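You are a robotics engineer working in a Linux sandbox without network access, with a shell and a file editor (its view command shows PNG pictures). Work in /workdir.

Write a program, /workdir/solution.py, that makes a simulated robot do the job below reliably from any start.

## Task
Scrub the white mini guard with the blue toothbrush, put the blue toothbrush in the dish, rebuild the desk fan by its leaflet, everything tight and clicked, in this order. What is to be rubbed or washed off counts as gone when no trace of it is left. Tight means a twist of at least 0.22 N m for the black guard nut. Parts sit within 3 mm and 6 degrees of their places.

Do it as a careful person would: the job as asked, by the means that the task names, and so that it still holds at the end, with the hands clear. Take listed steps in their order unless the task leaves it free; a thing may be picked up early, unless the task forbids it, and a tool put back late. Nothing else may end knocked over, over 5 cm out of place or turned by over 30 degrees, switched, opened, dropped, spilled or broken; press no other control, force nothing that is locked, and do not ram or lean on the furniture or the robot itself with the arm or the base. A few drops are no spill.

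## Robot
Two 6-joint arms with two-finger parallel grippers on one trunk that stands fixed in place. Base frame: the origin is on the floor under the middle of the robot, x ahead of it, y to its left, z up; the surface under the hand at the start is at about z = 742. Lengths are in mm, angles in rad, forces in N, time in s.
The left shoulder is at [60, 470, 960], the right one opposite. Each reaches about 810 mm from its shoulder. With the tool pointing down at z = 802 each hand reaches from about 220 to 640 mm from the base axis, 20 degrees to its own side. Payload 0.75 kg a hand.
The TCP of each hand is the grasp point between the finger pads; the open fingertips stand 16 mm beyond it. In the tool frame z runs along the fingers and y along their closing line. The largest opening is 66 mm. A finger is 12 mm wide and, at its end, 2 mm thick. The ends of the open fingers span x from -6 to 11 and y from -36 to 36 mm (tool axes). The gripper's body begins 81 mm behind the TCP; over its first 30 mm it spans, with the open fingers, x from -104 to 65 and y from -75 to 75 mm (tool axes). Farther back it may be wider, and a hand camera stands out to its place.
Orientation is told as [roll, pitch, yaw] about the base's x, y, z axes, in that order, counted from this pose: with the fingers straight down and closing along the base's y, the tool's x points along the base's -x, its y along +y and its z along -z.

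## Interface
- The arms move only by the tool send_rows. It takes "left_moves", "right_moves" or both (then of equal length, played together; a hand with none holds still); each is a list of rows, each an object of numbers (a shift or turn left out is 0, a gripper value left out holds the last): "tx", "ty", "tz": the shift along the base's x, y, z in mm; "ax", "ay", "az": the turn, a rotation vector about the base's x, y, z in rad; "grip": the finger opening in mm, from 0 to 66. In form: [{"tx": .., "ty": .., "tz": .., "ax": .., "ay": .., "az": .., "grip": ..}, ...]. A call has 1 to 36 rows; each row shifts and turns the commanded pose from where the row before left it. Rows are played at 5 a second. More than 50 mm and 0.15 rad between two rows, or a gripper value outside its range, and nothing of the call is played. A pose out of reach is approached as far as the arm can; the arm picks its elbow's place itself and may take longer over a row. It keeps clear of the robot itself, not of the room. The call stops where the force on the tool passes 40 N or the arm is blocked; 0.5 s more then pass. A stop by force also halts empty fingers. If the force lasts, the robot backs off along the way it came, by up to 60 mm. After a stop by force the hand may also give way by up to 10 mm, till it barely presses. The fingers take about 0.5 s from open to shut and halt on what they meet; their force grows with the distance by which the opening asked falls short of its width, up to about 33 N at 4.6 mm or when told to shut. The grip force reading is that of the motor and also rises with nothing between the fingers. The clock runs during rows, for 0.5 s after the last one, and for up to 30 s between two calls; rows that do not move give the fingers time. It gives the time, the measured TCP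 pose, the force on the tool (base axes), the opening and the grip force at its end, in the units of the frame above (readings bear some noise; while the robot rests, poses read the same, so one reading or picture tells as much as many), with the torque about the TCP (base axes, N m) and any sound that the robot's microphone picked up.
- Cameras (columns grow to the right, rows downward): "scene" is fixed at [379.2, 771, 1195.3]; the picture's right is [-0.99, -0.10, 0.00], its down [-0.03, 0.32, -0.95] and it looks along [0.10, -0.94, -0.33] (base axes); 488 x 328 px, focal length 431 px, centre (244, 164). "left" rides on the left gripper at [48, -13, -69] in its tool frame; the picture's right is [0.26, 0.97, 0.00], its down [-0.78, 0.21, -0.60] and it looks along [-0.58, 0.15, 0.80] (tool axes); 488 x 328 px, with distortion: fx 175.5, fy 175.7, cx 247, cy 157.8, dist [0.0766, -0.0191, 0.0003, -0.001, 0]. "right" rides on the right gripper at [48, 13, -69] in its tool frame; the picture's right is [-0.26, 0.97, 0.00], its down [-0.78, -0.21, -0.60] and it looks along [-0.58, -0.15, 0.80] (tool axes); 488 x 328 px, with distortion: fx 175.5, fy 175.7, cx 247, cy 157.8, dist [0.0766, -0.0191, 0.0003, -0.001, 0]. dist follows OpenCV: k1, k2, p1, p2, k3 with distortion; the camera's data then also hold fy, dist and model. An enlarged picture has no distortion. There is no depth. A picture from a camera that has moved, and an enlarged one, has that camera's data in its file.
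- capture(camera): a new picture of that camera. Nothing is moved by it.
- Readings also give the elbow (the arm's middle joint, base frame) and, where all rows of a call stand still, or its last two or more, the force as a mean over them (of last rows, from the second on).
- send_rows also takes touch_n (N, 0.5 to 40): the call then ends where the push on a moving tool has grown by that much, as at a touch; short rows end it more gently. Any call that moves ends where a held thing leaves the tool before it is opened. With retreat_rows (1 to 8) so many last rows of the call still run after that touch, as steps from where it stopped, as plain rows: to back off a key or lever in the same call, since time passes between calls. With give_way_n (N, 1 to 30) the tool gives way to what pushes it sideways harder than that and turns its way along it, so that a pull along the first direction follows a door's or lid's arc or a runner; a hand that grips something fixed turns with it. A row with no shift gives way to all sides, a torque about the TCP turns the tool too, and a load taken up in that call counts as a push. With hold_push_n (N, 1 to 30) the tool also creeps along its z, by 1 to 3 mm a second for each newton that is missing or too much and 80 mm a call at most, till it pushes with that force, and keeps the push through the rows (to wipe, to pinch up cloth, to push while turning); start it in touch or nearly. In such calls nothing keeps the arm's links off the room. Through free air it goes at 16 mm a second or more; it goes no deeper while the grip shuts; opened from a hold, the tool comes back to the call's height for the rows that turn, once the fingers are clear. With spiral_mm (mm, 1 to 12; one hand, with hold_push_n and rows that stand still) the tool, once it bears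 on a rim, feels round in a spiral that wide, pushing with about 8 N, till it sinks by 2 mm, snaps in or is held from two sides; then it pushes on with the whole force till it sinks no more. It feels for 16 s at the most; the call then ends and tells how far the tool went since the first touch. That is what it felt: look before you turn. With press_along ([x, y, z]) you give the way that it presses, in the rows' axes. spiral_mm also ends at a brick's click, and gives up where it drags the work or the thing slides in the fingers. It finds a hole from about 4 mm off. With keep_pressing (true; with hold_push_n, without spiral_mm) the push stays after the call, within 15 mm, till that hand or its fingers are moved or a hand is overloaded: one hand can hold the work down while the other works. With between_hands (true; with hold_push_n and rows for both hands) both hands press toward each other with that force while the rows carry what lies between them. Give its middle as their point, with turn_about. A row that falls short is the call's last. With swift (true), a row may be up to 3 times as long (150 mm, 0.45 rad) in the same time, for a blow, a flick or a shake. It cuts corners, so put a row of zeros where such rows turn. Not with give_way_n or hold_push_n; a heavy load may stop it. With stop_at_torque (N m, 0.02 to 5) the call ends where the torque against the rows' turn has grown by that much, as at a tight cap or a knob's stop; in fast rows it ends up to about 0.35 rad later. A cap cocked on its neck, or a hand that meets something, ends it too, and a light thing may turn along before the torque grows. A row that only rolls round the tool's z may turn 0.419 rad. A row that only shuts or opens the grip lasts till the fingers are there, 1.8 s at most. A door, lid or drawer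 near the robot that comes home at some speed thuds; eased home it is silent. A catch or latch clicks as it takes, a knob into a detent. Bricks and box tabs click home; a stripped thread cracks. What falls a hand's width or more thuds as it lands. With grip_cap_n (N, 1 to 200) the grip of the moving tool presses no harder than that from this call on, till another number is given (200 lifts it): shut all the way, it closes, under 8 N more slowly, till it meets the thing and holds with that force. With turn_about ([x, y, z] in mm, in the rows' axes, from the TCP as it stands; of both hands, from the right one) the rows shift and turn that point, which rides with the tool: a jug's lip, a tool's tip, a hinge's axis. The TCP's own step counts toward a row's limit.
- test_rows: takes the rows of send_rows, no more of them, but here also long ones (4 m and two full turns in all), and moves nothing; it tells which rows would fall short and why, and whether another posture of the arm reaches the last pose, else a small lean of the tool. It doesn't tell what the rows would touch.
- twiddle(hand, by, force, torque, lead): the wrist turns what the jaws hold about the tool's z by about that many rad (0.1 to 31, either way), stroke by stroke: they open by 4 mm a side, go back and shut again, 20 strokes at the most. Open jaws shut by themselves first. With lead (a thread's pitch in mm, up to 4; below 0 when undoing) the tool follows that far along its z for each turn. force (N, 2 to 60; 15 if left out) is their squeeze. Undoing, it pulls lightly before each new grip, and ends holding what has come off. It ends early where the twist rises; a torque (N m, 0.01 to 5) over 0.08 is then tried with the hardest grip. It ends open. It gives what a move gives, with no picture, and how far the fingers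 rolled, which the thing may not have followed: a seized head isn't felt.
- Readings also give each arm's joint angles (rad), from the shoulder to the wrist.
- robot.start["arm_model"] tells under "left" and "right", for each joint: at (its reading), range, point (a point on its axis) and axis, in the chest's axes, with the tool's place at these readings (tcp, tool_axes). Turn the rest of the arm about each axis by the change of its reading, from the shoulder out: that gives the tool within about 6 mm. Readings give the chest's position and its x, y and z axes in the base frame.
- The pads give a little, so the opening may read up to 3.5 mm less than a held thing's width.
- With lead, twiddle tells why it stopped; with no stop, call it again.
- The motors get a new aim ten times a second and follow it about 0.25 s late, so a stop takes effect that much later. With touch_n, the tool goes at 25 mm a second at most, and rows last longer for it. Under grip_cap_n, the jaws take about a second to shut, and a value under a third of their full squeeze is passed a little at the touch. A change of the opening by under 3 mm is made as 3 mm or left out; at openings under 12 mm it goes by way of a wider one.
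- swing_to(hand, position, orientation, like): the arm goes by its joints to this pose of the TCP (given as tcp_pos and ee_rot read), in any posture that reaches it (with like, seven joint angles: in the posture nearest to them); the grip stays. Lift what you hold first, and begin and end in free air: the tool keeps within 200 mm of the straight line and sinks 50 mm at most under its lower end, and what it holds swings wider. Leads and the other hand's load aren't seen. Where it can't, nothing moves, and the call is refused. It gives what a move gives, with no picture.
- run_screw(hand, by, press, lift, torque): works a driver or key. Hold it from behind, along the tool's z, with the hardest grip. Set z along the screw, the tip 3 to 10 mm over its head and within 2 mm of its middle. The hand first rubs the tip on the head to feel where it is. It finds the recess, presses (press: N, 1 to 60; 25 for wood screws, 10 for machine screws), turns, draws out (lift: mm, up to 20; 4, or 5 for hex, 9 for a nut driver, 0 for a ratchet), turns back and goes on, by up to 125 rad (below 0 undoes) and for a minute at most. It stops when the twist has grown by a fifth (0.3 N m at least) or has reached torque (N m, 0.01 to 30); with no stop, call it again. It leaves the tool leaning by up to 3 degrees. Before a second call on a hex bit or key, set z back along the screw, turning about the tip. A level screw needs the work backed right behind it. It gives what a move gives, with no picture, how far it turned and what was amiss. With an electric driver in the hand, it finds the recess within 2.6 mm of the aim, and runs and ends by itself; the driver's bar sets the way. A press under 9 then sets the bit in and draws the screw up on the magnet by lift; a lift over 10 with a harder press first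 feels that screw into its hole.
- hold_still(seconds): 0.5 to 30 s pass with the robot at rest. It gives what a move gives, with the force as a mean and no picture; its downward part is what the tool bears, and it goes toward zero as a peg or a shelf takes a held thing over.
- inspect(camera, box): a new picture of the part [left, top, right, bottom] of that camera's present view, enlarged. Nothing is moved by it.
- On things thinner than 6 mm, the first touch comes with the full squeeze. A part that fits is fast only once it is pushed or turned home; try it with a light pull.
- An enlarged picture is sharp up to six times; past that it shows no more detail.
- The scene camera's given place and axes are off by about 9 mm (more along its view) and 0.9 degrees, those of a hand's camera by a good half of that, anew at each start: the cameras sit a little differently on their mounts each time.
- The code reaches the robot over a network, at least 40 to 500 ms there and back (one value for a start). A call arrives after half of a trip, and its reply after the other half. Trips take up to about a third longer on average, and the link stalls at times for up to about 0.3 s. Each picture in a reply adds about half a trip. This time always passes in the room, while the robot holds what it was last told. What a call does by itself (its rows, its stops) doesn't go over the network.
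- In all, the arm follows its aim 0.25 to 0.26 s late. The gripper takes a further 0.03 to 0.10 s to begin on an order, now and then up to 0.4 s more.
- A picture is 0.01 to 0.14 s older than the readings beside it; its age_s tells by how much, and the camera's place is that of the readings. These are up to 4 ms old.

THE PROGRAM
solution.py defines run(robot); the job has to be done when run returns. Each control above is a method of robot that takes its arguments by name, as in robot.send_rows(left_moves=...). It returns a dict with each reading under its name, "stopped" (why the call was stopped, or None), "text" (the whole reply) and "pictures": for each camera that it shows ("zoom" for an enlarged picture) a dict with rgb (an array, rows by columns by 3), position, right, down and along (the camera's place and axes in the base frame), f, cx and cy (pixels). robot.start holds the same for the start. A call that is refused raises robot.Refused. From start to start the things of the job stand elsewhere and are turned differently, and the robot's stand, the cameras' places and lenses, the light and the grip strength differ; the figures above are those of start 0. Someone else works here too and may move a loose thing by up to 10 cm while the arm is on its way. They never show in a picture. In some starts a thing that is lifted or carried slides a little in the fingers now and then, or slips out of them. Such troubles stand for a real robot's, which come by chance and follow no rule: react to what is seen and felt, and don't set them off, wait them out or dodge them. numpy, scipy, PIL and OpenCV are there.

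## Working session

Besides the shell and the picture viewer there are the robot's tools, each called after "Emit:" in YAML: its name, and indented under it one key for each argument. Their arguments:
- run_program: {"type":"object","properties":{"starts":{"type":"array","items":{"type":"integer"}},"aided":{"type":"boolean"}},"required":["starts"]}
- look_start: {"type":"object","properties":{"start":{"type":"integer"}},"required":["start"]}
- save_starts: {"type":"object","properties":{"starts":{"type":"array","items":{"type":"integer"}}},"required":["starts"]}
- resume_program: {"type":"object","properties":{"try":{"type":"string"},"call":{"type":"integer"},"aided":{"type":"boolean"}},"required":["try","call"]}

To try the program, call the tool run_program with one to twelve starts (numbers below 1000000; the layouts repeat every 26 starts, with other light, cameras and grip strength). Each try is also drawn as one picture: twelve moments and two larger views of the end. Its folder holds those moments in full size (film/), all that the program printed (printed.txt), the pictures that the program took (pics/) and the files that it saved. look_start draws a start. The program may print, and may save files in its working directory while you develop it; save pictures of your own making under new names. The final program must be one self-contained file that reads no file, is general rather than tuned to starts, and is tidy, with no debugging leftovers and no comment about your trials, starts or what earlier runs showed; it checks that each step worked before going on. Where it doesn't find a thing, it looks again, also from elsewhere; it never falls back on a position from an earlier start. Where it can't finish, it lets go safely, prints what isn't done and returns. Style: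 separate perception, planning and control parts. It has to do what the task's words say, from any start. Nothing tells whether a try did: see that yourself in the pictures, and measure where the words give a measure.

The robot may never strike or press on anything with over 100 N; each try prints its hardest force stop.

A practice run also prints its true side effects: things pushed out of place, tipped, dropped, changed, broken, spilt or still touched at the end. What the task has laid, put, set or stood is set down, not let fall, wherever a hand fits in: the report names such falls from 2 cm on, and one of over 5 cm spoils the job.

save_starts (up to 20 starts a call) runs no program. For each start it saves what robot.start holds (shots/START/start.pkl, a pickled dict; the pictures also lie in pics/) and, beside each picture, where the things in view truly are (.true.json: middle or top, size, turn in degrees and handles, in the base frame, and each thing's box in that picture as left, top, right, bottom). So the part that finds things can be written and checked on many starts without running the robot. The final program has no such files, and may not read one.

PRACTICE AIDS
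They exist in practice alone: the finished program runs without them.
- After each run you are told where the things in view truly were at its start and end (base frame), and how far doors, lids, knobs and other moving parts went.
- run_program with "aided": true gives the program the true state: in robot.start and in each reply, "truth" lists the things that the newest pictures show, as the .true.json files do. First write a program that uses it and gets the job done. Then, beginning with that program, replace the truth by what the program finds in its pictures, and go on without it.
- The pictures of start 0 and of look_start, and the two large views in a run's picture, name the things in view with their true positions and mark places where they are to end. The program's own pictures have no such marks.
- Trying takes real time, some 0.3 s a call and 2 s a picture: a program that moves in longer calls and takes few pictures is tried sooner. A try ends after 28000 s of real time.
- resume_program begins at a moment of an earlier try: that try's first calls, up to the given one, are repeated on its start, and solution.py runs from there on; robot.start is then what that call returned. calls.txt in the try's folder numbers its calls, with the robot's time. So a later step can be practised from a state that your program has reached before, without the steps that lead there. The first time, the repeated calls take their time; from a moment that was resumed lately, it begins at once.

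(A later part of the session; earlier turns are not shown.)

```bash
cd /workdir; cat src/35_parts.py src/38_bench.py
```

```text
# ======================================================================
# Perception: the parts, each with its origin under its middle
# ======================================================================

Grasp = collections.namedtuple("Grasp", "tool cost")


@dataclasses.dataclass(eq=False)
class Part:
    name: str
    radius: float
    height: float
    period: float           # the turn after which it looks the same; 0 if it is round
    pattern: list           # marks by which it is found
    edges: np.ndarray       # edges by which it is measured
    solids: list
    grasps: tuple = ()
    width: float = 0.0      # the fingers' opening when they hold it
    opening: float = 0.0    # their opening when they come and go
    hands: tuple = SIDES    # those that may bring it to its place
    lying: np.ndarray = dataclasses.field(default_factory=pose)    # its pose on a level surface
    tumbles: tuple = (pose(),)                                     # how it may have turned over from there
    fallen_pattern: list = None                                    # marks that it shows in all those poses

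    @property
    def yaws(self):
        """The turns at which to try its pattern."""
        return np.arange(0, self.period, 6 / self.radius) if self.period else [0.0]

    def rating(self, fit):
        """How good a fit is; a guard's rings match at any turn, so its tabs must match too."""
        return min(fit.share, fit.turn_share + 0.15) if self.period == math.pi else fit.share

    def fit_standing(self, guess, views):
        return fit_edges(self.edges, guess, views, leeway(4, 2, 0.005, 0.04 if self.period else 0.001), 10)

    def fit_tumbled(self, guess, views):
        """The best fit if the part may lie aslant, at another height or turned over."""
        views = sorted(views, key=lambda view: -view.shows(apply(guess, self.edges[None, :, :3])).mean().round(1))[:6]
        fits = [fit_loosely(self.edges, guess @ tumble, views) for tumble in self.tumbles]
        return max([self.fit_standing(guess, views)] + fits, key=self.rating)


def round_grasps(z, leans, yaws=(0.0,)):
    """Grasps across a round part, down to the height z; a hand that leans far forward has its camera too low to see it well."""
    return tuple(Grasp(fingertip([0, 0, z], lean, yaw), 3 * lean ** 2 + 30 * max(0.0, lean - 0.6))
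                 for lean in leans for yaw in yaws)


MOTOR_TOP, TAB_TOP, PIN_REACH = 94.5, 38.0, 113.0
SMALL_LEANS = (-0.15, 0, 0.15, 0.3, 0.45, 0.6, 0.75)

MOTOR = Part(
    "motor", 80, 144, 2 * math.pi,
    halo(LIGHT, 0.6, 95, 36, 48, 16) + stripe(LIGHT, 0.5, 38, (62, 70, 78), 3, 22),
    np.vstack([ring(LIGHT, 41.4, MOTOR_TOP, 60, side=FAR), ring(LIGHT, 41.4, MOTOR_TOP, 32, side=NEAR),
               rod(DARK, (0, 0, MOTOR_TOP + 21), (0, 0, MOTOR_TOP + 30), 3, 4)]
              + [rod(DARK, (27 * s, 0, MOTOR_TOP + 1), (27 * s, 0, MOTOR_TOP + 6), 2.5, 2) for s in BOTH]
              + [ring(LIGHT, 2.6, 11.5, 6, 46 * s, 46 * t) for s in BOTH for t in BOTH]),
    [solid(0, 12, half=(58, 58)), solid(0, 66, half=(22, 57)), solid(0, MOTOR_TOP, r=42),
     solid(28, 56, 52, r=12.5), solid(20, 47, 70, r=12.5), solid(9, 37, 86, r=12.5),
     solid(90, 144, r=12), solid(90, 103, half=(27, 0), r=2.5)])

WHITE_GUARD = Part(
    "white mini guard", 122, 38, math.pi,
    halo(LIGHT, 0.5, 3, 31, 44, 10) + halo(LIGHT, 0.4, 3, 19, 5, 6) + stripe(LIGHT, 0.4, 38, (-119, -108, 108, 119), 5, 17),
    np.vstack([ring(LIGHT, 37.1, 2, 48), ring(LIGHT, 100, 36, 48, wire=2.1), ring(LIGHT, 74, 6, 24, wire=1.3)]
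              + [flanks(LIGHT, (x, x + 15), 9, TAB_TOP) for x in (103, -118)]
              + [rod(DARK, (PIN_REACH * s, 0, TAB_TOP), (PIN_REACH * s, 0, 46), 3, 4) for s in BOTH]
              + [ring(DARK, 3.4, 2, 8, 27 * s) for s in BOTH]),
    [solid(0, 3, r=37), solid(3, 7, r=75), solid(6, 14, r=86, hole=79), solid(10, 22, r=94, hole=87), solid(18, 38, r=102, hole=95)]
    + [solid(33, TAB_TOP, 111 * s, half=(11, 9)) for s in BOTH] + [solid(TAB_TOP, 54, PIN_REACH * s, r=3) for s in BOTH],
    tuple(Grasp(pose(rot_z(0.5 + math.pi * k / 4)) @ pose(rot_y(0.43), [100, 0, 36]) @ pinch([0, 0, 0], lean, s * math.pi / 2, 20),
                8 * lean ** 2) for k in range(4) for s in BOTH for lean in (0, 0.25, 0.5)),
    width=2.1, opening=26)

TEAL_RIM = halo(TEAL, 0.4, 3, 100, 109, 16) + stripe(TEAL, 0.5, 3, (-118, -109, 109, 118), 4, 17)

TEAL_GUARD = Part(
    "teal front guard", 122, 46, math.pi, TEAL_RIM,
    np.vstack([ring(-TEAL, 14.3, 46, 30), ring(TEAL, 100.3, 2, 48, wire=2.5), ring(TEAL, 74, 25, 16, wire=1.4)]
              + [ring(tone, r, z, 16, PIN_REACH * s, side=side) for s in BOTH
                 for tone, r, z, side in ((TEAL, 9, 4, FAR), (TEAL, 9, 0, NEAR), (-TEAL, 4.1, 4, NEAR))]),
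    [solid(0, 12, r=103), solid(10, 22, r=94), solid(20, 28, r=78), solid(26, 33, r=48), solid(32, 46, r=19)]
    + [solid(0, 4, PIN_REACH * s, r=9) for s in BOTH],
    round_grasps(35, (0, 0.3, 0.45, 0.6, 0.7, -0.6, -0.7, -0.8, -0.9, -1.0), np.arange(12) * math.pi / 12),
    width=36, opening=58, fallen_pattern=TEAL_RIM + halo(TEAL, 0.7, 45, 17, 6, 20))

IMPELLER = Part(
    "yellow impeller", 24, 40, 0,
    halo(YELLOW, 0.4, 20, 66, 84, 24) + halo(YELLOW, 0.5, 38, 10, 100, 12),
    np.vstack([ring(LIGHT, 18, 40, 24, side=NEAR), ring(DARK, 15.8, 40), ring(LIGHT, 10.1, 40, 24), ring(DARK, 3.3, 40, 12)]),
    [solid(0, 40, r=18), solid(1, 22, r=76)],
    round_grasps(26, (0, 0.2, 0.4, 0.55, 0.7, 0.8, 0.9)), width=34.3, opening=56)

NUT = Part(
    "black guard nut", 24, 14, 0,
    halo(BLACK, 0.3, 13, 17, 27, 16) + halo(BLACK, 0.15, 13, 16, 3, 8) + halo(GREY, 0.1, 13, 17, 27, 8),
    drum(BLACK, 20.8, 0, 14, 48), [solid(0, 14, r=21)],
    round_grasps(4.5, SMALL_LEANS), width=40.6, opening=53)

CAP = Part(
    "orange rim cap", 12, 16, 0,
    halo(ORANGE, 0.45, 15, 4, 16) + halo(RED, 0.16, 15, 4, 16),
    drum(ORANGE, 7.9, 0, 15), [solid(0, 16, r=8)],
    round_grasps(5.5, SMALL_LEANS), width=14.8, opening=26)

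BRUSH_HEAD = np.array([85.0, 0.0, 8.7])
BRISTLE_TIP = np.array([94.0, 0.0, 3.0])
BRUSH_AXIS = pose(rot_y(0.08), [0, 0, 20])
HANDLE_AXIS = pose(p=[0, 0, 23.8])
BRUSH_SECTIONS = [(-92, 23.5, 1.9, 1.6), (-82, 23.6, 4.4, 3.1), (-70, 23.8, 6.0, 4.4), (-55, 23.9, 7.1, 4.8),
                  (-31, 23.8, 5.9, 4.4), (-9, 24.0, 6.9, 3.8), (10, 23.7, 5.0, 3.6), (21, 21.7, 3.5, 3.2),
                  (32, 17.3, 3.4, 2.9), (40, 14.5, 3.5, 2.9), (56, 13.8, 3.9, 2.5), (68, 13.5, 6.4, 2.5), (87, 13.3, 6.5, 2.7)]


def brush_roll(angle, axis=BRUSH_AXIS):
    return axis @ pose(rot([angle, 0, 0])) @ inverse(axis)


BRUSH = Part(
    "blue toothbrush", 98, 28, 2 * math.pi,
    stripe(BLUE, 0.9, 20, (-80, -60, -40, -20, 0), 3, 14) + stripe(BLUE, 0.9, 11, (45, 68, 84), 1.5, 14)
    + marks(BLUE, 0.8, 20, [(-82, 0), (84, 0), (-42, 5), (-42, -5)], [(-106, 0), (108, 0), (42, 6), (42, -6)]),
    np.vstack([spine(BLUE, BRUSH_SECTIONS, 5), ring(BLUE, 5.5, 14, 16, 88.5)[[-3, -2, -1, 0, 1, 2]],
               ring(BLUE, 1.0, 23.2, 8, -93.3)[3:5]]),
    [solid(20, 28, x, half=(6, 0), r=6) for x in (-83, -59, -35, -11, 13)]
    + [solid(12, 23, 35, half=(6, 0), r=4), solid(11, 17, 55, half=(6, 0), r=4), solid(3, 17, 80, half=(9, 0), r=6)],
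    tuple(Grasp(pinch(BRUSH_HEAD, lean, math.pi + skew), 20 * abs(lean - 0.03) + 50 * abs(skew))
          for lean in np.arange(0.1, -0.3, -0.07) for skew in (0, 0.05, -0.05)),
    width=11.0, opening=28, hands=("right",), lying=pose(rot_y(-0.11), [0, 0, -9]),
    tumbles=tuple(BRUSH_AXIS @ pose(rot_z(yaw)) @ inverse(BRUSH_AXIS) @ brush_roll(k * math.pi / 2)
                  for yaw in (0, math.pi) for k in range(4)),
    fallen_pattern=stripe(BLUE, 0.7, 9, (-84, -74, -62, -50, 28, 34, 50, 62, 74, 84), 0.5, 14)
    + marks(BLUE, 0.7, 9, [(84, 0), (-84, 0)] * 2, [(102, 3), (-102, 3), (102, -3), (-102, -3)]))


def rolled_brush(roll):
    """The brush as a part that lies rolled by this angle and is carried by its handle."""
    grasps = [Grasp(HANDLE_AXIS @ pose(rot([-roll, 0, 0])) @ pinch([x, 0, 0], lean, yaw, 2.5), 3 * lean ** 2 + abs(x + 30) / 15)
              for x, lean, yaw in itertools.product((-48, -30, -10), np.arange(-0.75, 0.8, 0.25), (0, math.pi))]
    return dataclasses.replace(BRUSH, grasps=grasps, hands=SIDES, lying=BRUSH.lying @ brush_roll(roll))


DISH = Part(
    "dish", 116, 13, math.pi,
    stripe(LIGHT, 0.4, 3, (-90, -45, 0, 45, 90), 17, 35)
    + marks(LIGHT, 0.4, 3, [(99 * s, 10 * t) for s in BOTH for t in BOTH], [(119 * s, 10 * t) for s in BOTH for t in BOTH]),
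    np.vstack([rod(LIGHT, (-100, 28 * s, 12), (100, 28 * s, 12), 1.3, 12) for s in BOTH]
              + [rod(LIGHT, (111 * s, -20, 12), (111 * s, 20, 12), 1.3, 5) for s in BOTH]),
    [solid(0, 3, half=(110, 27)), solid(0, 13, half=(100, 17), r=13, hole=7)])

BRUSH_REST = [solid(0, 6, -26, half=(47, 13)), solid(0, 19, -66, half=(4, 13)), solid(0, 19, 10, half=(4, 13))]

# The leaflets and the other jobs' gear stand round the mat; both are given from the motor.
MAT = np.array([[-170.0, -185.0], [350.0, 420.0]])
SURROUNDINGS = [block((foot + step, 600), ys, 1.75 * next_step)
                for foot, ys in ((348, (-112, 316)), (196, (447, 900)))
                for step, next_step in itertools.pairwise((0, 15, 35, 60, 85, 115, 160))]
SURROUNDINGS += [block((-170, 55), (432, 900), 30), solid(0, 9, 120, 467, r=35), solid(0, 68, 120, 467, r=27),
                 solid(0, 150, 120, 467, r=12), block((-60, 600), (570, 900), 105),
                 block((-10, 600), (-900, -210), 10), block((-10, 600), (-900, -360), 80)]
ROBOT_STAND = block((-300, 182), (-700, 700), 835)


# ======================================================================
# Perception: what lies where
# ======================================================================

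@dataclasses.dataclass(eq=False)
class Thing:
    part: Part
    pose: np.ndarray = None
    came_from: np.ndarray = None
    lost: bool = False
    mounted: bool = False

    @property
    def middle(self):
        return apply(self.pose, 0.6 * self.part.height * UP)


def inside(area, points):
    return ((points[..., :2] > area[0]) & (points[..., :2] < area[1])).all(-1)


class Bench:
    """The things of the job, as they were last seen."""

    AREA = np.array([[200.0, -500.0], [870.0, 480.0]])

    def __init__(self):
        self.things = [Thing(part) for part in (MOTOR, WHITE_GUARD, TEAL_GUARD, IMPELLER, BRUSH, DISH, NUT, CAP, CAP)]
        self.motor, self.white, self.teal, self.impeller, self.brush, self.dish, self.nut, *self.caps = self.things
        self.plane = np.array([0.0, 0.0, TABLE_Z])
        self.fixtures = np.array([ROBOT_STAND])
        self.brush_rest = None

    def floor(self, p):
        return self.plane @ [p[0] - 500, p[1], 1]

    def standing(self, p, yaw=0.0):
        return upright([p[0], p[1], self.floor(p)], yaw)

    def solids(self, *without):
        return np.vstack([self.fixtures] + [placed(t.part.solids, t.pose) for t in self.things
                                            if t.pose is not None and t not in without])

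    def on_mat(self, points):
        return self.motor.pose is None or inside(self.motor.pose[:2, 3] + MAT, points)

    def behind_motor(self, eye, points):
        """Which of these points near the table the motor hides from an eye."""
        if self.motor.pose is None:
            return np.False_
        start, ray = points - self.motor.pose[:3, 3], eye - points
        passes = [norm((start + ray * (z - start[..., 2:]) / ray[..., 2:])[..., :2]) for z in (45, 70, MOTOR_TOP)]
        return (np.min(passes, axis=0) < 48) & (start[..., 2] < 30)

    def levelled(self, part, T):
        """A measured pose, made exactly level if the part lies on the mat."""
        foot = T @ inverse(part.lying)
        on_mat = tilt_of(foot) < 0.03 + 1.5 / part.radius and abs(foot[2, 3] - self.floor(foot[:3, 3])) < 4
        return upright(foot[:3, 3], yaw_of(foot)) @ part.lying if on_mat else T

    def best_match(self, thing, matches, views, fitting):
        """The pose, of those where a thing's pattern matches, that its edges bear out best; None if there is none."""
        part, best, found = thing.part, 0.23, None
        twins = [t.pose for t in self.things if t.part is part and t is not thing and t.pose is not None]
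        for score, guess in sorted(matches, key=lambda match: -match[0]):
            if score > max(0.52, math.sqrt(best)):
                clear = [view for view in views if not self.behind_motor(view.eye, apply(guess, part.height * UP))]
                fit = fitting(guess, clear or views)
                worth = score ** 2 * part.rating(fit)
                if worth > best and all(norm(difference(fit.pose, twin)[:3]) > 12 for twin in twins):
                    best, found = worth, fit.pose
        return found

    def find_again(self, thing, wide, narrow, area):
        """The pose in an area of a thing that may have been moved or dropped, even onto something; None if it isn't there."""
        part, matches = thing.part, []
        pattern, rim = part.fallen_pattern or part.pattern, part.radius + 80
        for height in (0, 20, 45, 75, 105, 135):
            mosaic = Mosaic(wide, area[0] - rim, area[1] + rim, self.plane[2] + height, self.behind_motor)
            matches += mosaic.matches(pattern, part.yaws, 3, functools.partial(inside, area))
        matches = [home_in(pattern, guess, wide) for _, guess in sorted(matches, key=lambda match: -match[0])[:10]]
        return self.best_match(thing, [(score, T @ part.lying) for score, T in matches], narrow, part.fit_tumbled)

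    def take_stock(self, wide, narrow):
        """Finds the things that are still missing in the views of a survey."""
        mosaic = Mosaic(wide, *self.AREA, self.plane[2], self.behind_motor)
        for thing in self.things:
            if thing.pose is None:
                matches = mosaic.matches(thing.part.pattern, thing.part.yaws, 4, self.on_mat)
                thing.pose = self.best_match(thing, matches, narrow, thing.part.fit_standing)
        return [t for t in self.things if t.pose is None]

    def furnish(self):
        """Sets the table's plane and the fixed obstacles, once every thing has been found."""
        feet = np.array([t.pose[:3, 3] for t in (self.motor, self.white, self.teal, self.impeller, self.nut)])
        rows = np.vstack([np.column_stack([feet[:, :2] - [500, 0], np.ones(len(feet))]), 120 * np.eye(3)[:2]])
        self.plane = np.linalg.lstsq(rows, np.r_[feet[:, 2], 0, 0], rcond=None)[0]
        for thing in (self.nut, *self.caps):
            thing.pose = self.standing(thing.pose[:3, 3])
        self.brush_rest = self.brush.pose
        self.fixtures = np.vstack([ROBOT_STAND, placed(SURROUNDINGS, upright(self.motor.pose[:3, 3])),
                                   placed(BRUSH_REST, self.brush_rest)])


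DUST_BINS, SPOT_WIDTH = 60, 6.7


def dustiness(view, guard):
    """For each of the white guard's spokes, how much its picture varies along it; NaN where it is hidden."""
    points = apply(guard, np.arange(45, 68, 0.5)[:, None, None] * spokes(12 * DUST_BINS) + 4 * UP)
    grey, seen = ndimage.uniform_filter(view.sample(view.log_colour, points).mean(-1), 2), view.shows(points)
    seen = seen[4:] & seen[:-4]
    change, share = (x.mean(0).reshape(DUST_BINS, -1).mean(1) for x in (np.abs(grey[4:] - grey[:-4]) * seen, seen))
    return np.where(share > 0.3, change / np.maximum(share, 0.3), math.nan)


def dust_spots(levels, threshold):
    """Angles on the white guard at which to brush, spread over each dusty arc."""
    dusty = ndimage.median_filter(levels, 5, mode="wrap") > threshold
    first, spots = int(np.argmin(dusty)), []
    for arc, in ndimage.find_objects(ndimage.label(np.roll(dusty, -first))[0]):
        length = arc.stop - arc.start
        count = max(1, round(length / SPOT_WIDTH))
        spots += [(first + arc.start + length * (i + 0.5) / count) * 2 * math.pi / DUST_BINS for i in range(count)]
    return spots
```

```bash
cd /workdir; cat src/30_fit.py src/32_find.py
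```

```text
# ======================================================================
# Perception: fitting a part's edges to pictures
# ======================================================================

# A tone is a mix of log red, green and blue that is higher inside an edge than outside it.
LIGHT = np.array([1, 1, 1]) / 3
DARK = -LIGHT
BLACK = np.array([-0.8, -0.9, 1.0])
GREY = np.array([-0.4, -0.6, 1.0])
RED = np.array([1.0, -1.0, 0.0])
ORANGE = np.array([1.2, -0.3, -0.8])
YELLOW = np.array([0.3, 0.7, -0.9])
TEAL = np.array([-1.0, 0.8, 0.3])
BLUE = np.array([-0.8, 0.0, 1.0])

NEAR, FAR = 1, -1


def edge_rows(tone, points, along, outward=(0, 0, 0), radius=0.0, side=0):
    """Samples of an edge that is sharp, or rounded about the points by a radius."""
    rows = np.zeros((len(points), 15))
    rows[:, 0:3], rows[:, 3:6], rows[:, 6:9], rows[:, 9:12] = points, along, outward, tone
    rows[:, 12], rows[:, 13] = radius, side
    return rows


def both_outlines(rows):
    return np.vstack([rows + np.eye(15)[14] * flank for flank in (100, -100)])


def ring(tone, r, z, count=36, x=0.0, y=0.0, side=0, wire=0.0):
    """A level circle; with a side, only its half that is NEAR to or FAR from the camera."""
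    out = spokes(count)
    rows = edge_rows(tone, r * out + [x, y, z], np.cross(UP, out), 0 * out if wire else out, wire, side)
    return both_outlines(rows) if wire else rows


def spaced(a, b, count):
    return np.linspace(a, b, 2 * count + 1)[1::2]


def rod(tone, a, b, radius, count=6):
    return both_outlines(edge_rows(tone, spaced(a, b, count), unit(np.subtract(b, a)), radius=radius))


def flanks(tone, xs, half_width, z):
    """The two sides of a strip that lies along x."""
    return np.vstack([edge_rows(tone, spaced(*[(x, s * half_width, z) for x in xs], 5), (1, 0, 0), (0, s, 0)) for s in BOTH])


def spine(tone, sections, spacing):
    """The outline of a long body, from its oval sections (x, z, half width, half height)."""
    rows = []
    for a, b in itertools.pairwise(np.array(sections)):
        x, z, wide, high = spaced(a, b, max(2, round((b[0] - a[0]) / spacing))).T
        along = unit([b[0] - a[0], 0, b[1] - a[1]])
        rows.append(edge_rows(tone, np.column_stack([x, 0 * x, z]), along, np.outer(np.sqrt(wide ** 2 - high ** 2), [0, 1, 0]), high))
    return both_outlines(np.vstack(rows))


def drum(tone, r, bottom, top, count=36):
    return np.vstack([ring(tone, r, top, count, side=FAR), ring(tone, r, bottom, count, side=NEAR),
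                      rod(tone, (0, 0, bottom), (0, 0, top), r, count // 8)])


class Profiles:
    """How strongly the tone falls at each distance across each visible edge sample."""

    STEPS = np.linspace(-1, 1, 61)

    def __init__(self, edges, T, views, reach):
        self.offsets = self.STEPS * reach
        found = [self.of_view(edges, T, view) for view in views]
        self.points, self.normals, self.fall, self.pixel, self.rows = (np.concatenate(c) for c in zip(*found))
        self.moves = np.hstack([self.normals, np.cross(self.points - T[:3, 3], self.normals)])

    def of_view(self, edges, T, view):
        points, along, outward = apply(T, edges[:, :3]), edges[:, 3:6] @ T[:3, :3].T, edges[:, 6:9] @ T[:3, :3].T
        sight = unit(points - view.eye)
        normals = unit(np.cross(along, sight))
        bulge = (normals * outward).sum(1)
        normals *= np.sign(edges[:, 14] + bulge)[:, None]
        points = points + normals * (np.hypot(edges[:, 12], bulge) * (edges[:, 12] > 0))[:, None]
        facing = edges[:, 13] * (outward * sight).sum(1) * np.sign(sight @ T[:3, 2]) >= 0
        rows = np.flatnonzero(facing & view.in_picture(points) & ~view.behind_fingers(points))
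        points, normals = points[rows], normals[rows]
        pixel = view.to_camera(points)[:, 2] / view.lens.focal[0]
        if not len(rows):
            return points, normals, np.zeros((0, len(self.offsets))), pixel, rows
        step = self.offsets[1] - self.offsets[0]
        blur = max(step, 0.8 * np.median(pixel))
        lines = points[:, None] + self.offsets[:, None] * normals[:, None]
        colours = sum(view.sample(view.log_colour, lines + k * blur * along[rows, None]) for k in (-1, 0, 1)) / 3
        tones = np.einsum("nsc,nc->ns", colours, edges[rows, 9:12])
        fall = -3 * blur / step * ndimage.gaussian_filter1d(tones, blur / step, order=1, mode="nearest")
        return points, normals, np.maximum(fall, 0), pixel, rows

    def best_shift(self, twists):
        """The twist, of those given, that puts most of the edges on a fall of their tone."""
        index = np.rint((twists @ self.moves.T - self.offsets[0]) / (self.offsets[1] - self.offsets[0]))
        worth = np.pad(self.fall / (self.fall + 0.3), ((0, 0), (1, 1)))
        index = np.clip(index.astype(int) + 1, 0, worth.shape[1] - 1)
        return twists[worth[np.arange(len(worth)), index].sum(1).argmax()]

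    def peaks(self, window):
        """Offset and strength of the strongest fall near each sample."""
        fall, rows = self.fall, np.arange(len(self.fall))
        crest = (fall[:, 1:-1] >= fall[:, :-2]) & (fall[:, 1:-1] > fall[:, 2:])
        k = 1 + (crest * fall[:, 1:-1] * np.exp(-0.5 * (self.offsets[1:-1] / window[:, None]) ** 2)).argmax(1)
        a, b, c = fall[rows, k - 1], fall[rows, k], fall[rows, k + 1]
        fraction = np.clip(0.5 * (a - c) / np.minimum(a - 2 * b + c, -1e-9), -1, 1)
        return self.offsets[k] + fraction * (self.offsets[1] - self.offsets[0]), b * crest[rows, k - 1]


# The share of the edges that match, and that share weighted by how much they tell of the part's turn.
Fit = collections.namedtuple("Fit", "pose share turn_share", defaults=(0.0, 0.0))


def refine(edges, T, guess, views, freedom, pixel):
    """Draws the pose T onto the nearest edges in the pictures."""
    firmness = np.linalg.inv(freedom.T @ freedom)
    for window in (2.5, 2.0, 1.5, 1.0, 0.7, 0.5, 0.4):
        profiles = Profiles(edges, T, views, 2.5 * window + 4 * pixel)
        if len(profiles.rows) < 12:
            return Fit(guess)
        slack = window + profiles.pixel
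        offsets, strength = profiles.peaks(slack)
        weight = np.minimum(strength / 0.2, 1) ** 2 / (1 + (2 * offsets / slack) ** 2) ** 2 / (0.3 + 0.5 * profiles.pixel) ** 2
        J = profiles.moves
        T = nudged(T, np.linalg.solve(J.T * weight @ J + firmness, J.T * weight @ offsets - firmness @ difference(T, guess)))
    on_edge = (np.abs(offsets) < 0.5 + 0.7 * profiles.pixel) & (strength > 0.08)
    lever = np.abs(J[:, 3:] @ T[:3, 2])
    return Fit(T, float(on_edge.mean()), float((lever @ on_edge + 60) / (lever.sum() + 60)))


def fit_edges(edges, guess, views, freedom, reach=8.0):
    """The pose near the guess at which the edges best match the pictures.

    The rows of `freedom` are the twists by which the guess may well be off.
    """
    profiles = Profiles(edges, guess, views, 1.3 * reach)
    if len(profiles.rows) < 12:
        return Fit(guess)
    effect = np.abs(freedom @ profiles.moves.T).max(1)
    starts = [guess]
    if ways := [i for i in np.argsort(-effect)[:3] if effect[i] > 1.5]:
        steps = [np.linspace(-1, 1, 17) * min(2.5, reach / effect[i]) for i in ways]
        starts.append(nudged(guess, profiles.best_shift(np.array(list(itertools.product(*steps))) @ freedom[ways])))
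    return max((refine(edges, T, guess, views, freedom, np.median(profiles.pixel)) for T in starts),
               key=lambda fit: fit.share + 0.3 * fit.turn_share)


def leeway(shift, height, tilt, turn):
    return np.diag([shift, shift, height, tilt, tilt, turn])


def fit_loosely(edges, guess, views):
    """Like fit_edges, for a part whose height and slant are hardly known."""
    for freedom in (leeway(5, 0.1, 0.001, 0.04), leeway(0.1, 12, 0.12, 0.001)) * 2 + (leeway(3, 3, 0.1, 0.03),):
        fit = fit_edges(edges, guess, views, freedom, 12)
        guess = fit.pose
    return fit


def play_in_fingers(tool, origin):
    """The twists by which a held part, with its origin here, may have slid or pivoted."""
    axes, lever = tool[:3, :3].T, origin - (tool @ PAD)[:3, 3]
    twists = np.block([[axes, np.zeros((3, 3))], [np.cross(axes, lever), axes]])
    return twists * np.array([2.5, 0.8, 2.0, 0.03, 0.06, 0.05])[:, None]


# ======================================================================
# Perception: finding parts on the bench
# ======================================================================

def marks(tone, contrast, z, inside, outside):
    """Pairs of places at a height z, the tone being higher by the contrast at the first of each."""
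    inside, outside = np.broadcast_arrays(np.array(inside, float)[..., :2], np.array(outside, float)[..., :2])
    return [(tuple(tone / contrast), z, a, b) for a, b in zip(inside, outside)]


def halo(tone, contrast, z, inside, outside, count=12):
    return marks(tone, contrast, z, inside * spokes(count), outside * spokes(count))


def stripe(tone, contrast, z, xs, inside, outside):
    return marks(tone, contrast, z, [(x, s * inside) for x in xs for s in (1, -1)],
                 [(x, s * outside) for x in xs for s in (1, -1)])


class Mosaic:
    """An area seen from straight above: for each height, the median of several views."""

    CELL = 2.5

    def __init__(self, views, low, high, floor, hidden):
        self.views, self.floor, self.hidden = views, floor, hidden
        self.grid = np.stack(np.meshgrid(*(np.arange(a, b, self.CELL) for a, b in zip(low, high)), [0.0],
                                         indexing="ij"), -1)[:, :, 0]
        self.levels = {}
        self.gains = np.zeros((len(views), 1, 1, 3), np.float32)
        sparse_stack = self.stack(self.grid[::4, ::4] + floor * UP)
        for _ in range(3):
            excess = sparse_stack - self.gains - self.median(sparse_stack - self.gains)
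            self.gains[:, 0, 0] += np.nan_to_num(self.median(excess.reshape(len(views), -1, 3).swapaxes(0, 1)))

    @staticmethod
    def median(stack):
        ordered, count = np.sort(stack, 0), np.isfinite(stack).sum(0, keepdims=True)
        return (np.take_along_axis(ordered, count // 2, 0) + np.take_along_axis(ordered, (count - 1) // 2, 0))[0] / 2

    def stack(self, points):
        def colours(view):
            seen = view.shows(points) & (unit(view.eye - points)[..., 2] > 0.5) & ~self.hidden(view.eye, points)
            return np.where(seen[..., None], view.sample(view.log_colour, points), np.nan)

        return np.array([colours(view) for view in self.views])

    def level(self, z):
        if z not in self.levels:
            self.levels[z] = self.median(self.stack(self.grid + (self.floor + z) * UP) - self.gains)
        return self.levels[z]

    def matches(self, pattern, yaws, count, allowed):
        """The best of the allowed places for a pattern of marks, as (score, pose)."""
        rim = int(max(norm(p) for mark in pattern for p in mark[2:]) / self.CELL) + 2
        tones = {(tone, z): np.pad(self.level(z) @ np.float32(tone), rim, constant_values=np.nan)
                 for tone, z in {mark[:2] for mark in pattern}}
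        rows, columns = self.grid.shape[:2]
        scores = np.zeros((len(yaws), rows, columns), np.float32)
        for score, yaw in zip(scores, yaws):
            for tone, z, *places in pattern:
                (i, j), (k, m) = np.rint(np.array(places) @ rot_z(yaw)[:2, :2].T / self.CELL).astype(int) + rim
                contrast = tones[tone, z][i:i + rows, j:j + columns] - tones[tone, z][k:k + rows, m:m + columns]
                score += np.clip(cv2.patchNaNs(contrast, 0), -0.5, 1) / len(pattern)
        scores = ndimage.gaussian_filter(scores, 0.6, mode=("wrap", "nearest", "nearest"))
        best, found = np.where(allowed(self.grid), scores.max(0), -1), []
        for _ in range(count):
            i, j = np.unravel_index(best.argmax(), best.shape)
            found.append((float(best[i, j]), upright(self.grid[i, j] + self.floor * UP, yaws[scores[:, i, j].argmax()])))
            best[norm(self.grid - self.grid[i, j]) < 18] = -1
        return found


def home_in(pattern, guess, views):
    """The score and pose of a pattern's best match in the views near a guess, at any height and slant."""
    tones = np.array([mark[0] for mark in pattern])
    places = np.array([(*place, z) for _, z, *pair in pattern for place in pair])

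    def scores(poses):
        points, total, count = np.array([apply(T, places) for T in poses]), 0.0, 0
        for view in views:
            colours, seen = view.sample(view.log_colour, points), view.shows(points)
            seen = seen[:, ::2] & seen[:, 1::2]
            total += seen * np.clip(((colours[:, ::2] - colours[:, 1::2]) * tones).sum(-1), -0.5, 1)
            count += seen
        return (total / np.maximum(count, 2)).mean(1)

    views = sorted(views, key=lambda view: (-view.shows(apply(guess, places[None])).mean().round(1), norm(view.eye - guess[:3, 3])))[:8]
    slant = 0.2 if np.abs(places[:, :2]).max() > 50 else 0.0
    twists = np.random.default_rng(0).normal(size=(14, 150, 6)) * [9, 9, 12, slant, slant, 0.4 * slant]
    for batch, spread in zip(twists, np.geomspace(1, 0.1, len(twists))):
        poses = [guess] + [nudged(guess, spread * twist) for twist in batch]
        score, guess = max(zip(scores(poses), poses), key=lambda match: match[0] - 0.1 * tilt_of(match[1]))
    return float(score), guess
```

```bash
cd /workdir; cat src/50_plan.py
```

```text
# ======================================================================
# Planning: postures and routes
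# ======================================================================

class Trouble(Exception):
    """A step did not go as planned; it may be tried again."""


REACH = 596.0
ROUTE_MARGIN = 22.0


@functools.lru_cache(maxsize=None)
def hand_points(opening):
    """Points on the gripper's surface, in the tool frame."""
    points = [(x, s * (opening / 2 + y), z) for s in BOTH
              for z, back, front, thick in ((16, -3, 8, 2), (8, -6, 10, 6), (0, -9, 13, 10), (-20, -17, 19, 16), (-44, -27, 27, 24))
              for x, y in ((back, 0), (front, 0), (back / 2, thick), (front / 2, thick))]
    points += [(x, y, -75) for x in (-18, 0, 18) for y in (-75, -55, -35, 35, 55, 75)]
    points += [(x, y, -95) for x in (-30, 30) for y in (-75, -45, -15, 15, 45, 75)]
    points += [(x, y, z) for x, z in ((50, -68), (65, -79), (-52, -92), (-70, -92), (-88, -92), (-106, -92)) for y in (-24, -8, 8, 24)]
    points += [(x, y, z) for x, z in ((65, -95), (-114, -135)) for y in (-24, 0, 24)]
    return np.vstack([points] + [38 * spokes(6) + z * UP for z in (-130, -175, -225)])


def strain(kin, T):
    """How awkward a tool pose is for an arm; infinite if the arm can't take it."""
    stretch = math.hypot(*kin.wrist(T))
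    if stretch > REACH + 4:
        return math.inf
    q = kin.joints(T)
    q[5] -= kin.joint_error[5]
    wrist_bend = q[4] * (1.0 if abs(q[3]) < math.pi / 2 else abs(math.sin(q[3])))
    if (q < kin.LOW).any() or (q > kin.HIGH).any() or wrist_bend < kin.LOW[4]:
        return math.inf
    excess = np.maximum(0, [(stretch - 550) / 28, (stretch - 593) / 2.5, (q[1] - 1.15) / 0.015, (0.5 - wrist_bend) / 0.2,
                            (abs(q[5]) - 2.85) / 0.12])
    return excess @ excess + 0.15 * (q[3] ** 2 + q[5] ** 2)


def crowding(points, solids, wanted=12.0):
    """A cost that grows as the points come nearer to the solids than is wanted."""
    return float(((np.maximum(0, wanted - gaps(points, solids)) / wanted) ** 3).sum()) * 12


def posture_cost(kin, T, opening, solids, floor):
    """The cost of bringing the hand to T along its fingers and of lifting it from there."""
    if (cost := strain(kin, T)) == math.inf or (cost := max(cost, strain(kin, raised(T, 25)))) == math.inf:
        return math.inf
    points = apply(T, hand_points(opening))
    fingers = hand_points(opening)[:, 2] > -50
    if points[fingers, 2].min() < floor + 1 or points[~fingers, 2].min() < floor + 12:
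        return math.inf
    tight = crowding(np.vstack([points, points - 30 * T[:3, 2]]), solids)
    return math.inf if tight > 12 and gaps(points, solids).min() < -0.5 else cost + tight


def within_reach(kin, T, slack=0.5):
    """T, drawn in level toward the shoulder if the arm is too short for it, and tilted if the wrist can't bend so far."""
    wrist = kin.wrist(T)
    share = math.sqrt(max(0.0, (REACH + slack) ** 2 - wrist[2] ** 2)) / norm(wrist[:2])
    q = kin.joints(shifted(T, wrist * [1, 1, 0] * min(0.0, share - 1)))
    q[4] = min(q[4], kin.HIGH[4] + 0.02)
    return kin.forward(q)


def vertical(kin, T, z):
    """Poses from T up to the height z."""
    return [within_reach(kin, P) for P in [T] + between(T, raised(T, max(0.0, z - T[2, 3])), 10, 1)]


def sweep(kin, A, B):
    """Poses from A to B that keep a held thing level if the wrist allows it, whichever way it has to turn."""
    def split(T):
        M = T[:3, :3] @ TOOL_DOWN
        yaw = math.atan2(M[1, 0] - M[0, 1], M[0, 0] + M[1, 1])
        return np.r_[T[:3, 3], rotvec(rot_z(-yaw) @ M), yaw]

    def poses(turn):
        count = 2 + int(max(norm(b[:3] - a[:3]) / 14, norm(b[3:6] - a[3:6]) / 0.05, abs(turn) / 0.1))
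        return [within_reach(kin, pose(rot_z(v[6]) @ rot(v[3:6]) @ TOOL_DOWN, v[:3]))
                for v in np.linspace(a, np.r_[b[:6], a[6] + turn], count)]

    a, b = split(A), split(B)
    short = wrap(b[6] - a[6])
    for turn in (short, short - math.copysign(2 * math.pi, short)):
        path = poses(turn)
        q = np.array([kin.joints(T) for T in path])
        if np.abs(np.diff(q, axis=0)).max() < 0.8 and np.abs(q[:, 3::2]).max() <= max(2.95, np.abs(q[[0, -1], 3::2]).max()):
            return path
    return [kin.forward(angles) for angles in np.linspace(kin.joints(A), kin.joints(B), 50)]


def way_out(kin, T, points, solids):
    """The pose beside T, or T itself, from which the hand can rise most freely."""
    def cost(shift):
        start = within_reach(kin, shifted(T, shift))
        path = between(T, start, 10, 1) + vertical(kin, start, TABLE_Z + 210)[1:]
        return sum(crowding(apply(P, points), solids, 9.0) for P in path) + 0.02 * norm(shift)

    nearest = np.min([gaps(apply(P, points), solids) for P in vertical(kin, T, TABLE_Z + 210)], axis=0)
    if (nearest > np.minimum(gaps(apply(T, points), solids) - 1, 6)).all():
        return T
    shifts = [np.zeros(3)] + [d * way + 3 * UP for d in (15, 35, 60, 90) for way in spokes(12)]
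    return within_reach(kin, shifted(T, min(shifts, key=cost)))


def route(kin, start, goal, points, solids, floor):
    """Legs of poses that take these points of the tool from start to goal, no higher than need be."""
    ends = [way_out(kin, T, points, solids) for T in (start, goal)]
    solids = np.vstack([solids, block((0, 1500), (-1500, 1500), floor)])
    best, legs = -math.inf, None
    for z in np.arange(min(start[2, 3], goal[2, 3], 1090), 1100, 15):
        up, down = (vertical(kin, T, z) for T in ends)
        across = sweep(kin, up[-1], down[-1])
        room = gaps(np.vstack([apply(T, points) for T in across]), solids).min()
        if room > best + 1:
            best, legs = room, [[start, up[0]], up, across, down[::-1], [down[0], goal]]
        if room >= ROUTE_MARGIN:
            break
    if best < 3:
        raise Trouble("there is no free way for the hand")
    return [leg for leg in legs if not is_near(leg[0], leg[-1], 0.5)]


def vantage(kin, target, distance, points, solids, turn=0.0, lean=0.0, aim=0.13):
    """A free tool pose from which the hand's camera sees the target, about as turned and leaning as asked."""
    def view_from(yaw, slant, far):
        R = tool_rotation(bearing(target - kin.shoulder) + yaw, slant)
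        return pose(R, target - R @ (kin.mount[:3, 3] + far * unit([-aim, -0.04 * kin.sign, 1])))

    def cost(choice):
        T = view_from(*choice)
        away = 12 * (choice[0] - turn) ** 2 + 25 * (choice[1] - lean) ** 2 + (choice[2] - distance) / 12
        return away + strain(kin, T) + 4 * crowding(apply(T, points), solids, 35.0)

    choice = min(itertools.product((turn, turn * 0.6, turn * 0.3), np.arange(-0.1, 1.0, 0.1),
                                   distance + np.array([0, 30, 70, 120])), key=cost)
    return within_reach(kin, view_from(*choice))


# ======================================================================
# Planning: which hand takes what, how, and by way of where
# ======================================================================

Hold = collections.namedtuple("Hold", "cost pose roll")
Leg = collections.namedtuple("Leg", "cost side grasp start end")
Stroke = collections.namedtuple("Stroke", "cost ends hand handle")


def alike(part, T, count):
    """The poses in which a part lies just as it does at T; so many if it is round."""
    return [T @ pose(rot_z(turn)) for turn in np.arange(0, 2 * math.pi - 0.01, part.period or 2 * math.pi / count)]


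def least(holds):
    return min((hold.cost for hold in holds.values()), default=math.inf)


class Planner:
    FERRY_COST = 7.0

    def __init__(self, bench, kins):
        self.bench, self.kins = bench, kins
        self.mishaps = []

    def wariness(self, T):
        """A cost for tool poses like those in which a hand has run into something."""
        offs = [difference(T, mishap) for mishap in self.mishaps if norm((T - mishap)[:3, 3]) < 70]
        return sum(25 * max(0.0, 1 - norm(off[3:]) / 0.8) for off in offs)

    def holds(self, part, T, solids, yaws=60, sides=SIDES):
        """The best hold on a part lying at T, for each hand and grasp that has one."""
        found, poses, floor = {}, alike(part, T, yaws), self.bench.floor(T[:3, 3])
        solids = solids[gaps(apply(T, [50 * UP]), solids) < 160 + part.radius]
        for side in sides:
            for index, grasp in enumerate(part.grasps):
                costs = [posture_cost(self.kins[side], P @ grasp.tool, part.opening, solids, floor) + self.wariness(P @ grasp.tool)
                         for P in poses]
                if min(costs) < math.inf:
                    P = poses[int(np.argmin(costs))]
                    found[side, index] = Hold(min(costs) + grasp.cost / 2, P, self.kins[side].joints(P @ grasp.tool)[5])
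        return found

    @staticmethod
    def best_leg(part, taking, leaving):
        """The best carry between two sets of holds; a leaning hand swings wide when it rolls."""
        best = Leg(math.inf, None, None, None, None)
        for side, index in taking.keys() & leaving.keys():
            first, last, grasp = taking[side, index], leaving[side, index], part.grasps[index]
            cost = first.cost + last.cost + 15 * norm(grasp.tool[:2, 2]) ** 2 * max(0.0, abs(first.roll - last.roll) - 2.2) ** 2
            best = min(best, Leg(cost, side, grasp, first.pose, last.pose), key=lambda leg: leg.cost)
        return best

    def spots(self, part, solids):
        """Free places on the mat for a part, well apart, each with its cost."""
        corner, points, found = self.bench.motor.pose[:2, 3] + MAT + [[35, 20], [-110, -20]], outline(part.solids), []
        for yaw in np.arange(0, part.period or 0.1, math.pi / 6):
            poses = [self.bench.standing(p, yaw) @ part.lying for p in itertools.product(*(np.arange(a, b, 16) for a, b in corner.T))]
            room = np.array([gaps(apply(T, points), solids).min() for T in poses])
            chosen = []
            for i in np.argsort(-room):
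                if room[i] > 9 and all(norm(poses[i][:2, 3] - T[:2, 3]) > 35 for T, _ in chosen):
                    chosen.append((poses[i], 25 / room[i]))
            found += chosen
        return found

    def by_way_of_mat(self, thing, seat, solids, later):
        """The best leg to a place on the mat, costed with the leg that goes on from there among `later` solids."""
        part = thing.part
        taking, seating = self.holds(part, thing.pose, solids), self.holds(part, seat, later, sides=part.hands)
        best = self.best_leg(part, {}, {})
        for spot, cost in self.spots(part, later):
            onward = self.holds(part, spot, later, 16)
            cost += self.FERRY_COST + min(self.best_leg(part, onward, seating).cost,
                                          math.inf if later is solids else least(onward) + 2 * self.FERRY_COST)
            if cost < best.cost:
                leg = self.best_leg(part, taking, onward if later is solids else self.holds(part, spot, solids, 16))
                best = min(best, leg._replace(cost=leg.cost + cost), key=lambda leg: leg.cost)
        return best

    def next_leg(self, thing, seat):
        """The next carry that brings a thing toward its seat, and whether it ends there."""
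        part, solids = thing.part, self.bench.solids(thing)
        direct = self.best_leg(part, self.holds(part, thing.pose, solids), self.holds(part, seat, solids, sides=part.hands))
        if direct.cost > self.FERRY_COST + 3:
            ferry = self.by_way_of_mat(thing, seat, solids, solids)
            if ferry.cost < direct.cost:
                return ferry, False
        if direct.cost == math.inf:
            raise Trouble(f"no hand can bring the {part.name} to its place")
        return direct, True

    def clearing_leg(self, thing, seat, cover):
        """A carry that takes a thing out from where `cover` will overhang it; None if it can stay."""
        solids = self.bench.solids(thing)
        later = np.vstack([solids, cover])
        now, then = (least(self.holds(thing.part, thing.pose, s)) for s in (solids, later))
        above = apply(thing.pose, np.outer(np.arange(0, 200, 10), UP))
        if then < now + 3 and gaps(above, cover).min() > thing.part.radius + 20:
            return None
        leg = self.by_way_of_mat(thing, seat, solids, later)
        return leg if leg.cost < math.inf else None

    def resting_place(self, thing, side, held):
        """Where a hand can best set down a thing as it holds it now, so that it is easy to take again."""
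        part, solids = thing.part, self.bench.solids(thing)

        def cost(T):
            return posture_cost(self.kins[side], T @ held, part.opening, solids, self.bench.floor(T[:3, 3]))

        if part is not BRUSH and tilt_of(thing.came_from) < 0.05 and cost(thing.came_from) < 8:
            return thing.came_from
        options = [(extra + least(self.holds(part, spot, solids, 12, part.hands)), min(alike(part, spot, 12), key=cost))
                   for spot, extra in self.spots(part, solids)]
        lowest, place = min(((extra + cost(T), T) for extra, T in options), key=lambda o: o[0], default=(math.inf, None))
        return place if lowest < math.inf else thing.came_from

    def best_touch(self, thing, poses):
        """The hand and the one of these tool poses with which shut fingers best touch a thing; None if there is none."""
        solids, options = self.bench.solids(thing), list(itertools.product(SIDES, poses))
        costs = [10 * norm(T[:2, 2]) ** 2 + posture_cost(self.kins[side], raised(T, 8), 0, solids, TABLE_Z) for side, T in options]
        return options[int(np.argmin(costs))] if min(costs) < math.inf else None

    def pressing_touch(self, thing):
        top = apply(thing.pose, thing.part.height * UP)
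        return self.best_touch(thing, [fingertip(top, lean, yaw) for lean in np.arange(0, 0.8, 0.1) for yaw in np.arange(-3, 3, 0.25)])

    def rescuing_leg(self):
        """A carry by the handle that brings the brush, however it lies, toward its rest.

        There its head hangs free and rolls it onto its bristles; the hand slants to give that a start.
        """
        brush, options = self.bench.brush, []
        roll = round(roll_of(brush.pose) / (math.pi / 2)) * math.pi / 2
        by_handle = dataclasses.replace(brush, part=rolled_brush(roll))
        for way, slant in itertools.product(BOTH if abs(roll) > 3 else [np.sign(roll)], (0.8, 0.6, 0.3) if roll else [0.0]):
            with contextlib.suppress(Trouble):
                seat = self.bench.brush_rest @ pose(p=[0, -6 * way, 2]) @ brush_roll(roll - way * slant, HANDLE_AXIS)
                leg, _ = self.next_leg(by_handle, seat)
                options.append(leg._replace(cost=leg.cost + 100 * max(0.0, 0.4 + abs(roll) / 8 - slant)))
        if not options:
            raise Trouble("no hand can get at the toothbrush")
        return min(options, key=lambda leg: leg.cost)

    def scrubbing_leg(self):
        """A carry of the white guard to where it can be turned and both hands reach it well; None if it can stay."""
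        guard, solids = self.bench.white, self.bench.solids(self.bench.white, self.bench.brush)
        swept = np.vstack([outline(WHITE_GUARD.solids[:5]), 123 * spokes(40) + 33 * UP])

        def cost(T):
            left, right = (norm((T[:3, 3] - kin.shoulder)[:2]) for kin in self.kins.values())
            excess = np.maximum(0, [left - 510, right - 660, 370 - T[0, 3], 2 * min(400 - T[0, 3], left - 445)])
            return 2 * crowding(apply(T, swept), solids, 30.0) + excess @ excess / 25 ** 2

        spots = [self.bench.standing(p, yaw_of(guard.pose)) for p in itertools.product(range(320, 520, 10), range(0, 280, 10))]
        spot = min(spots, key=cost)
        if cost(guard.pose) < cost(spot) + 1.5:
            return None
        leg = self.best_leg(WHITE_GUARD, *(self.holds(WHITE_GUARD, T, solids) for T in (guard.pose, spot)))
        return leg if leg.cost < math.inf else None

    def strokes(self, place, spot, held):
        """The ways, best first, for the right hand to brush a spot on the white guard with only the bristles touching.

        They run toward the shoulder and away from it, since the arm gives way sideways.
        """
        kin, middle = self.kins["right"], apply(place, 53.5 * heading(spot) + 3.5 * UP)
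        solids = np.vstack([self.bench.solids(self.bench.brush, self.bench.white), placed(WHITE_GUARD.solids[2:], place)])
        solids = solids[gaps(middle[None], solids) < 200]
        shapes = apply(held, hand_points(BRUSH.width)), outline(BRUSH.solids[:-1])
        homeward, found = bearing(kin.shoulder - middle), []
        for turn, tilt in itertools.product(np.arange(-1, 1.1, 0.25), np.arange(0.3, 0.8, 0.08)):
            R = rot_z(homeward + turn) @ rot_y(tilt)
            ends = [pose(R, middle + 12 * s * heading(homeward) - R @ BRISTLE_TIP) for s in BOTH]
            cost = strain(kin, ends[1] @ held) + 15 * (tilt - 0.45) ** 2
            if cost < 10:
                hand, handle = (np.vstack([apply(T, points) for T in ends]) for points in shapes)
                cost += 2 * crowding(handle, solids, 18.0) + 2 * crowding(hand, solids, 8.0)
                found.append(Stroke(cost, ends, np.vstack([hand, hand + 50 * UP]), np.vstack([handle, handle + 50 * UP])))
        return sorted((stroke for stroke in found if stroke.cost < 10), key=lambda stroke: stroke.cost)

    def scrubbing_hold(self, held, spots):
        """How the left hand is to grip and turn the white guard, and the strokes for which it then leaves room.

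        Clockwise turns are preferred, so that one hold after another brings all spots round.
        """
        guard, kin = self.bench.white, self.kins["left"]
        solids, floor = self.bench.solids(guard, self.bench.brush), self.bench.floor(guard.middle)
        places = {step: guard.pose @ pose(rot_z(step * math.pi / 8)) for step in range(-7, 3)}
        ways = functools.cache(lambda step, spot: self.strokes(places[step], spot, held))
        options = []
        for half, grasp, steps in itertools.product((0, math.pi), WHITE_GUARD.grasps, (range(0, -8, -1), range(3))):
            grasp = grasp._replace(tool=pose(rot_z(half)) @ grasp.tool)
            tool, worst = guard.pose @ grasp.tool, 0.0
            for step in steps:
                before, tool = kin.joints(tool), places[step] @ grasp.tool
                worst = max(worst, posture_cost(kin, tool, WHITE_GUARD.opening, solids, floor))
                if worst > 10 or abs(kin.joints(tool)[5]) > 2.8 or np.abs(kin.joints(tool) - before).max() > 1.5:
                    break
                holder = apply(tool, hand_points(2))
                free = [next((way for way in ways(step, spot) if cdist(holder, way.handle).min() > 30
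                              and cdist(holder, way.hand).min() > 44), None) for spot in spots]
                strokes = [way for way in free if way is not None]
                cost = worst + grasp.cost + 2 * step + sum(way.cost - 16 for way in strokes)
                options.append((Leg(cost, "left", grasp, guard.pose, places[step]), strokes))
        if not options:
            raise Trouble("the left hand can't hold the white guard")
        return min(options, key=lambda option: option[0].cost)
```

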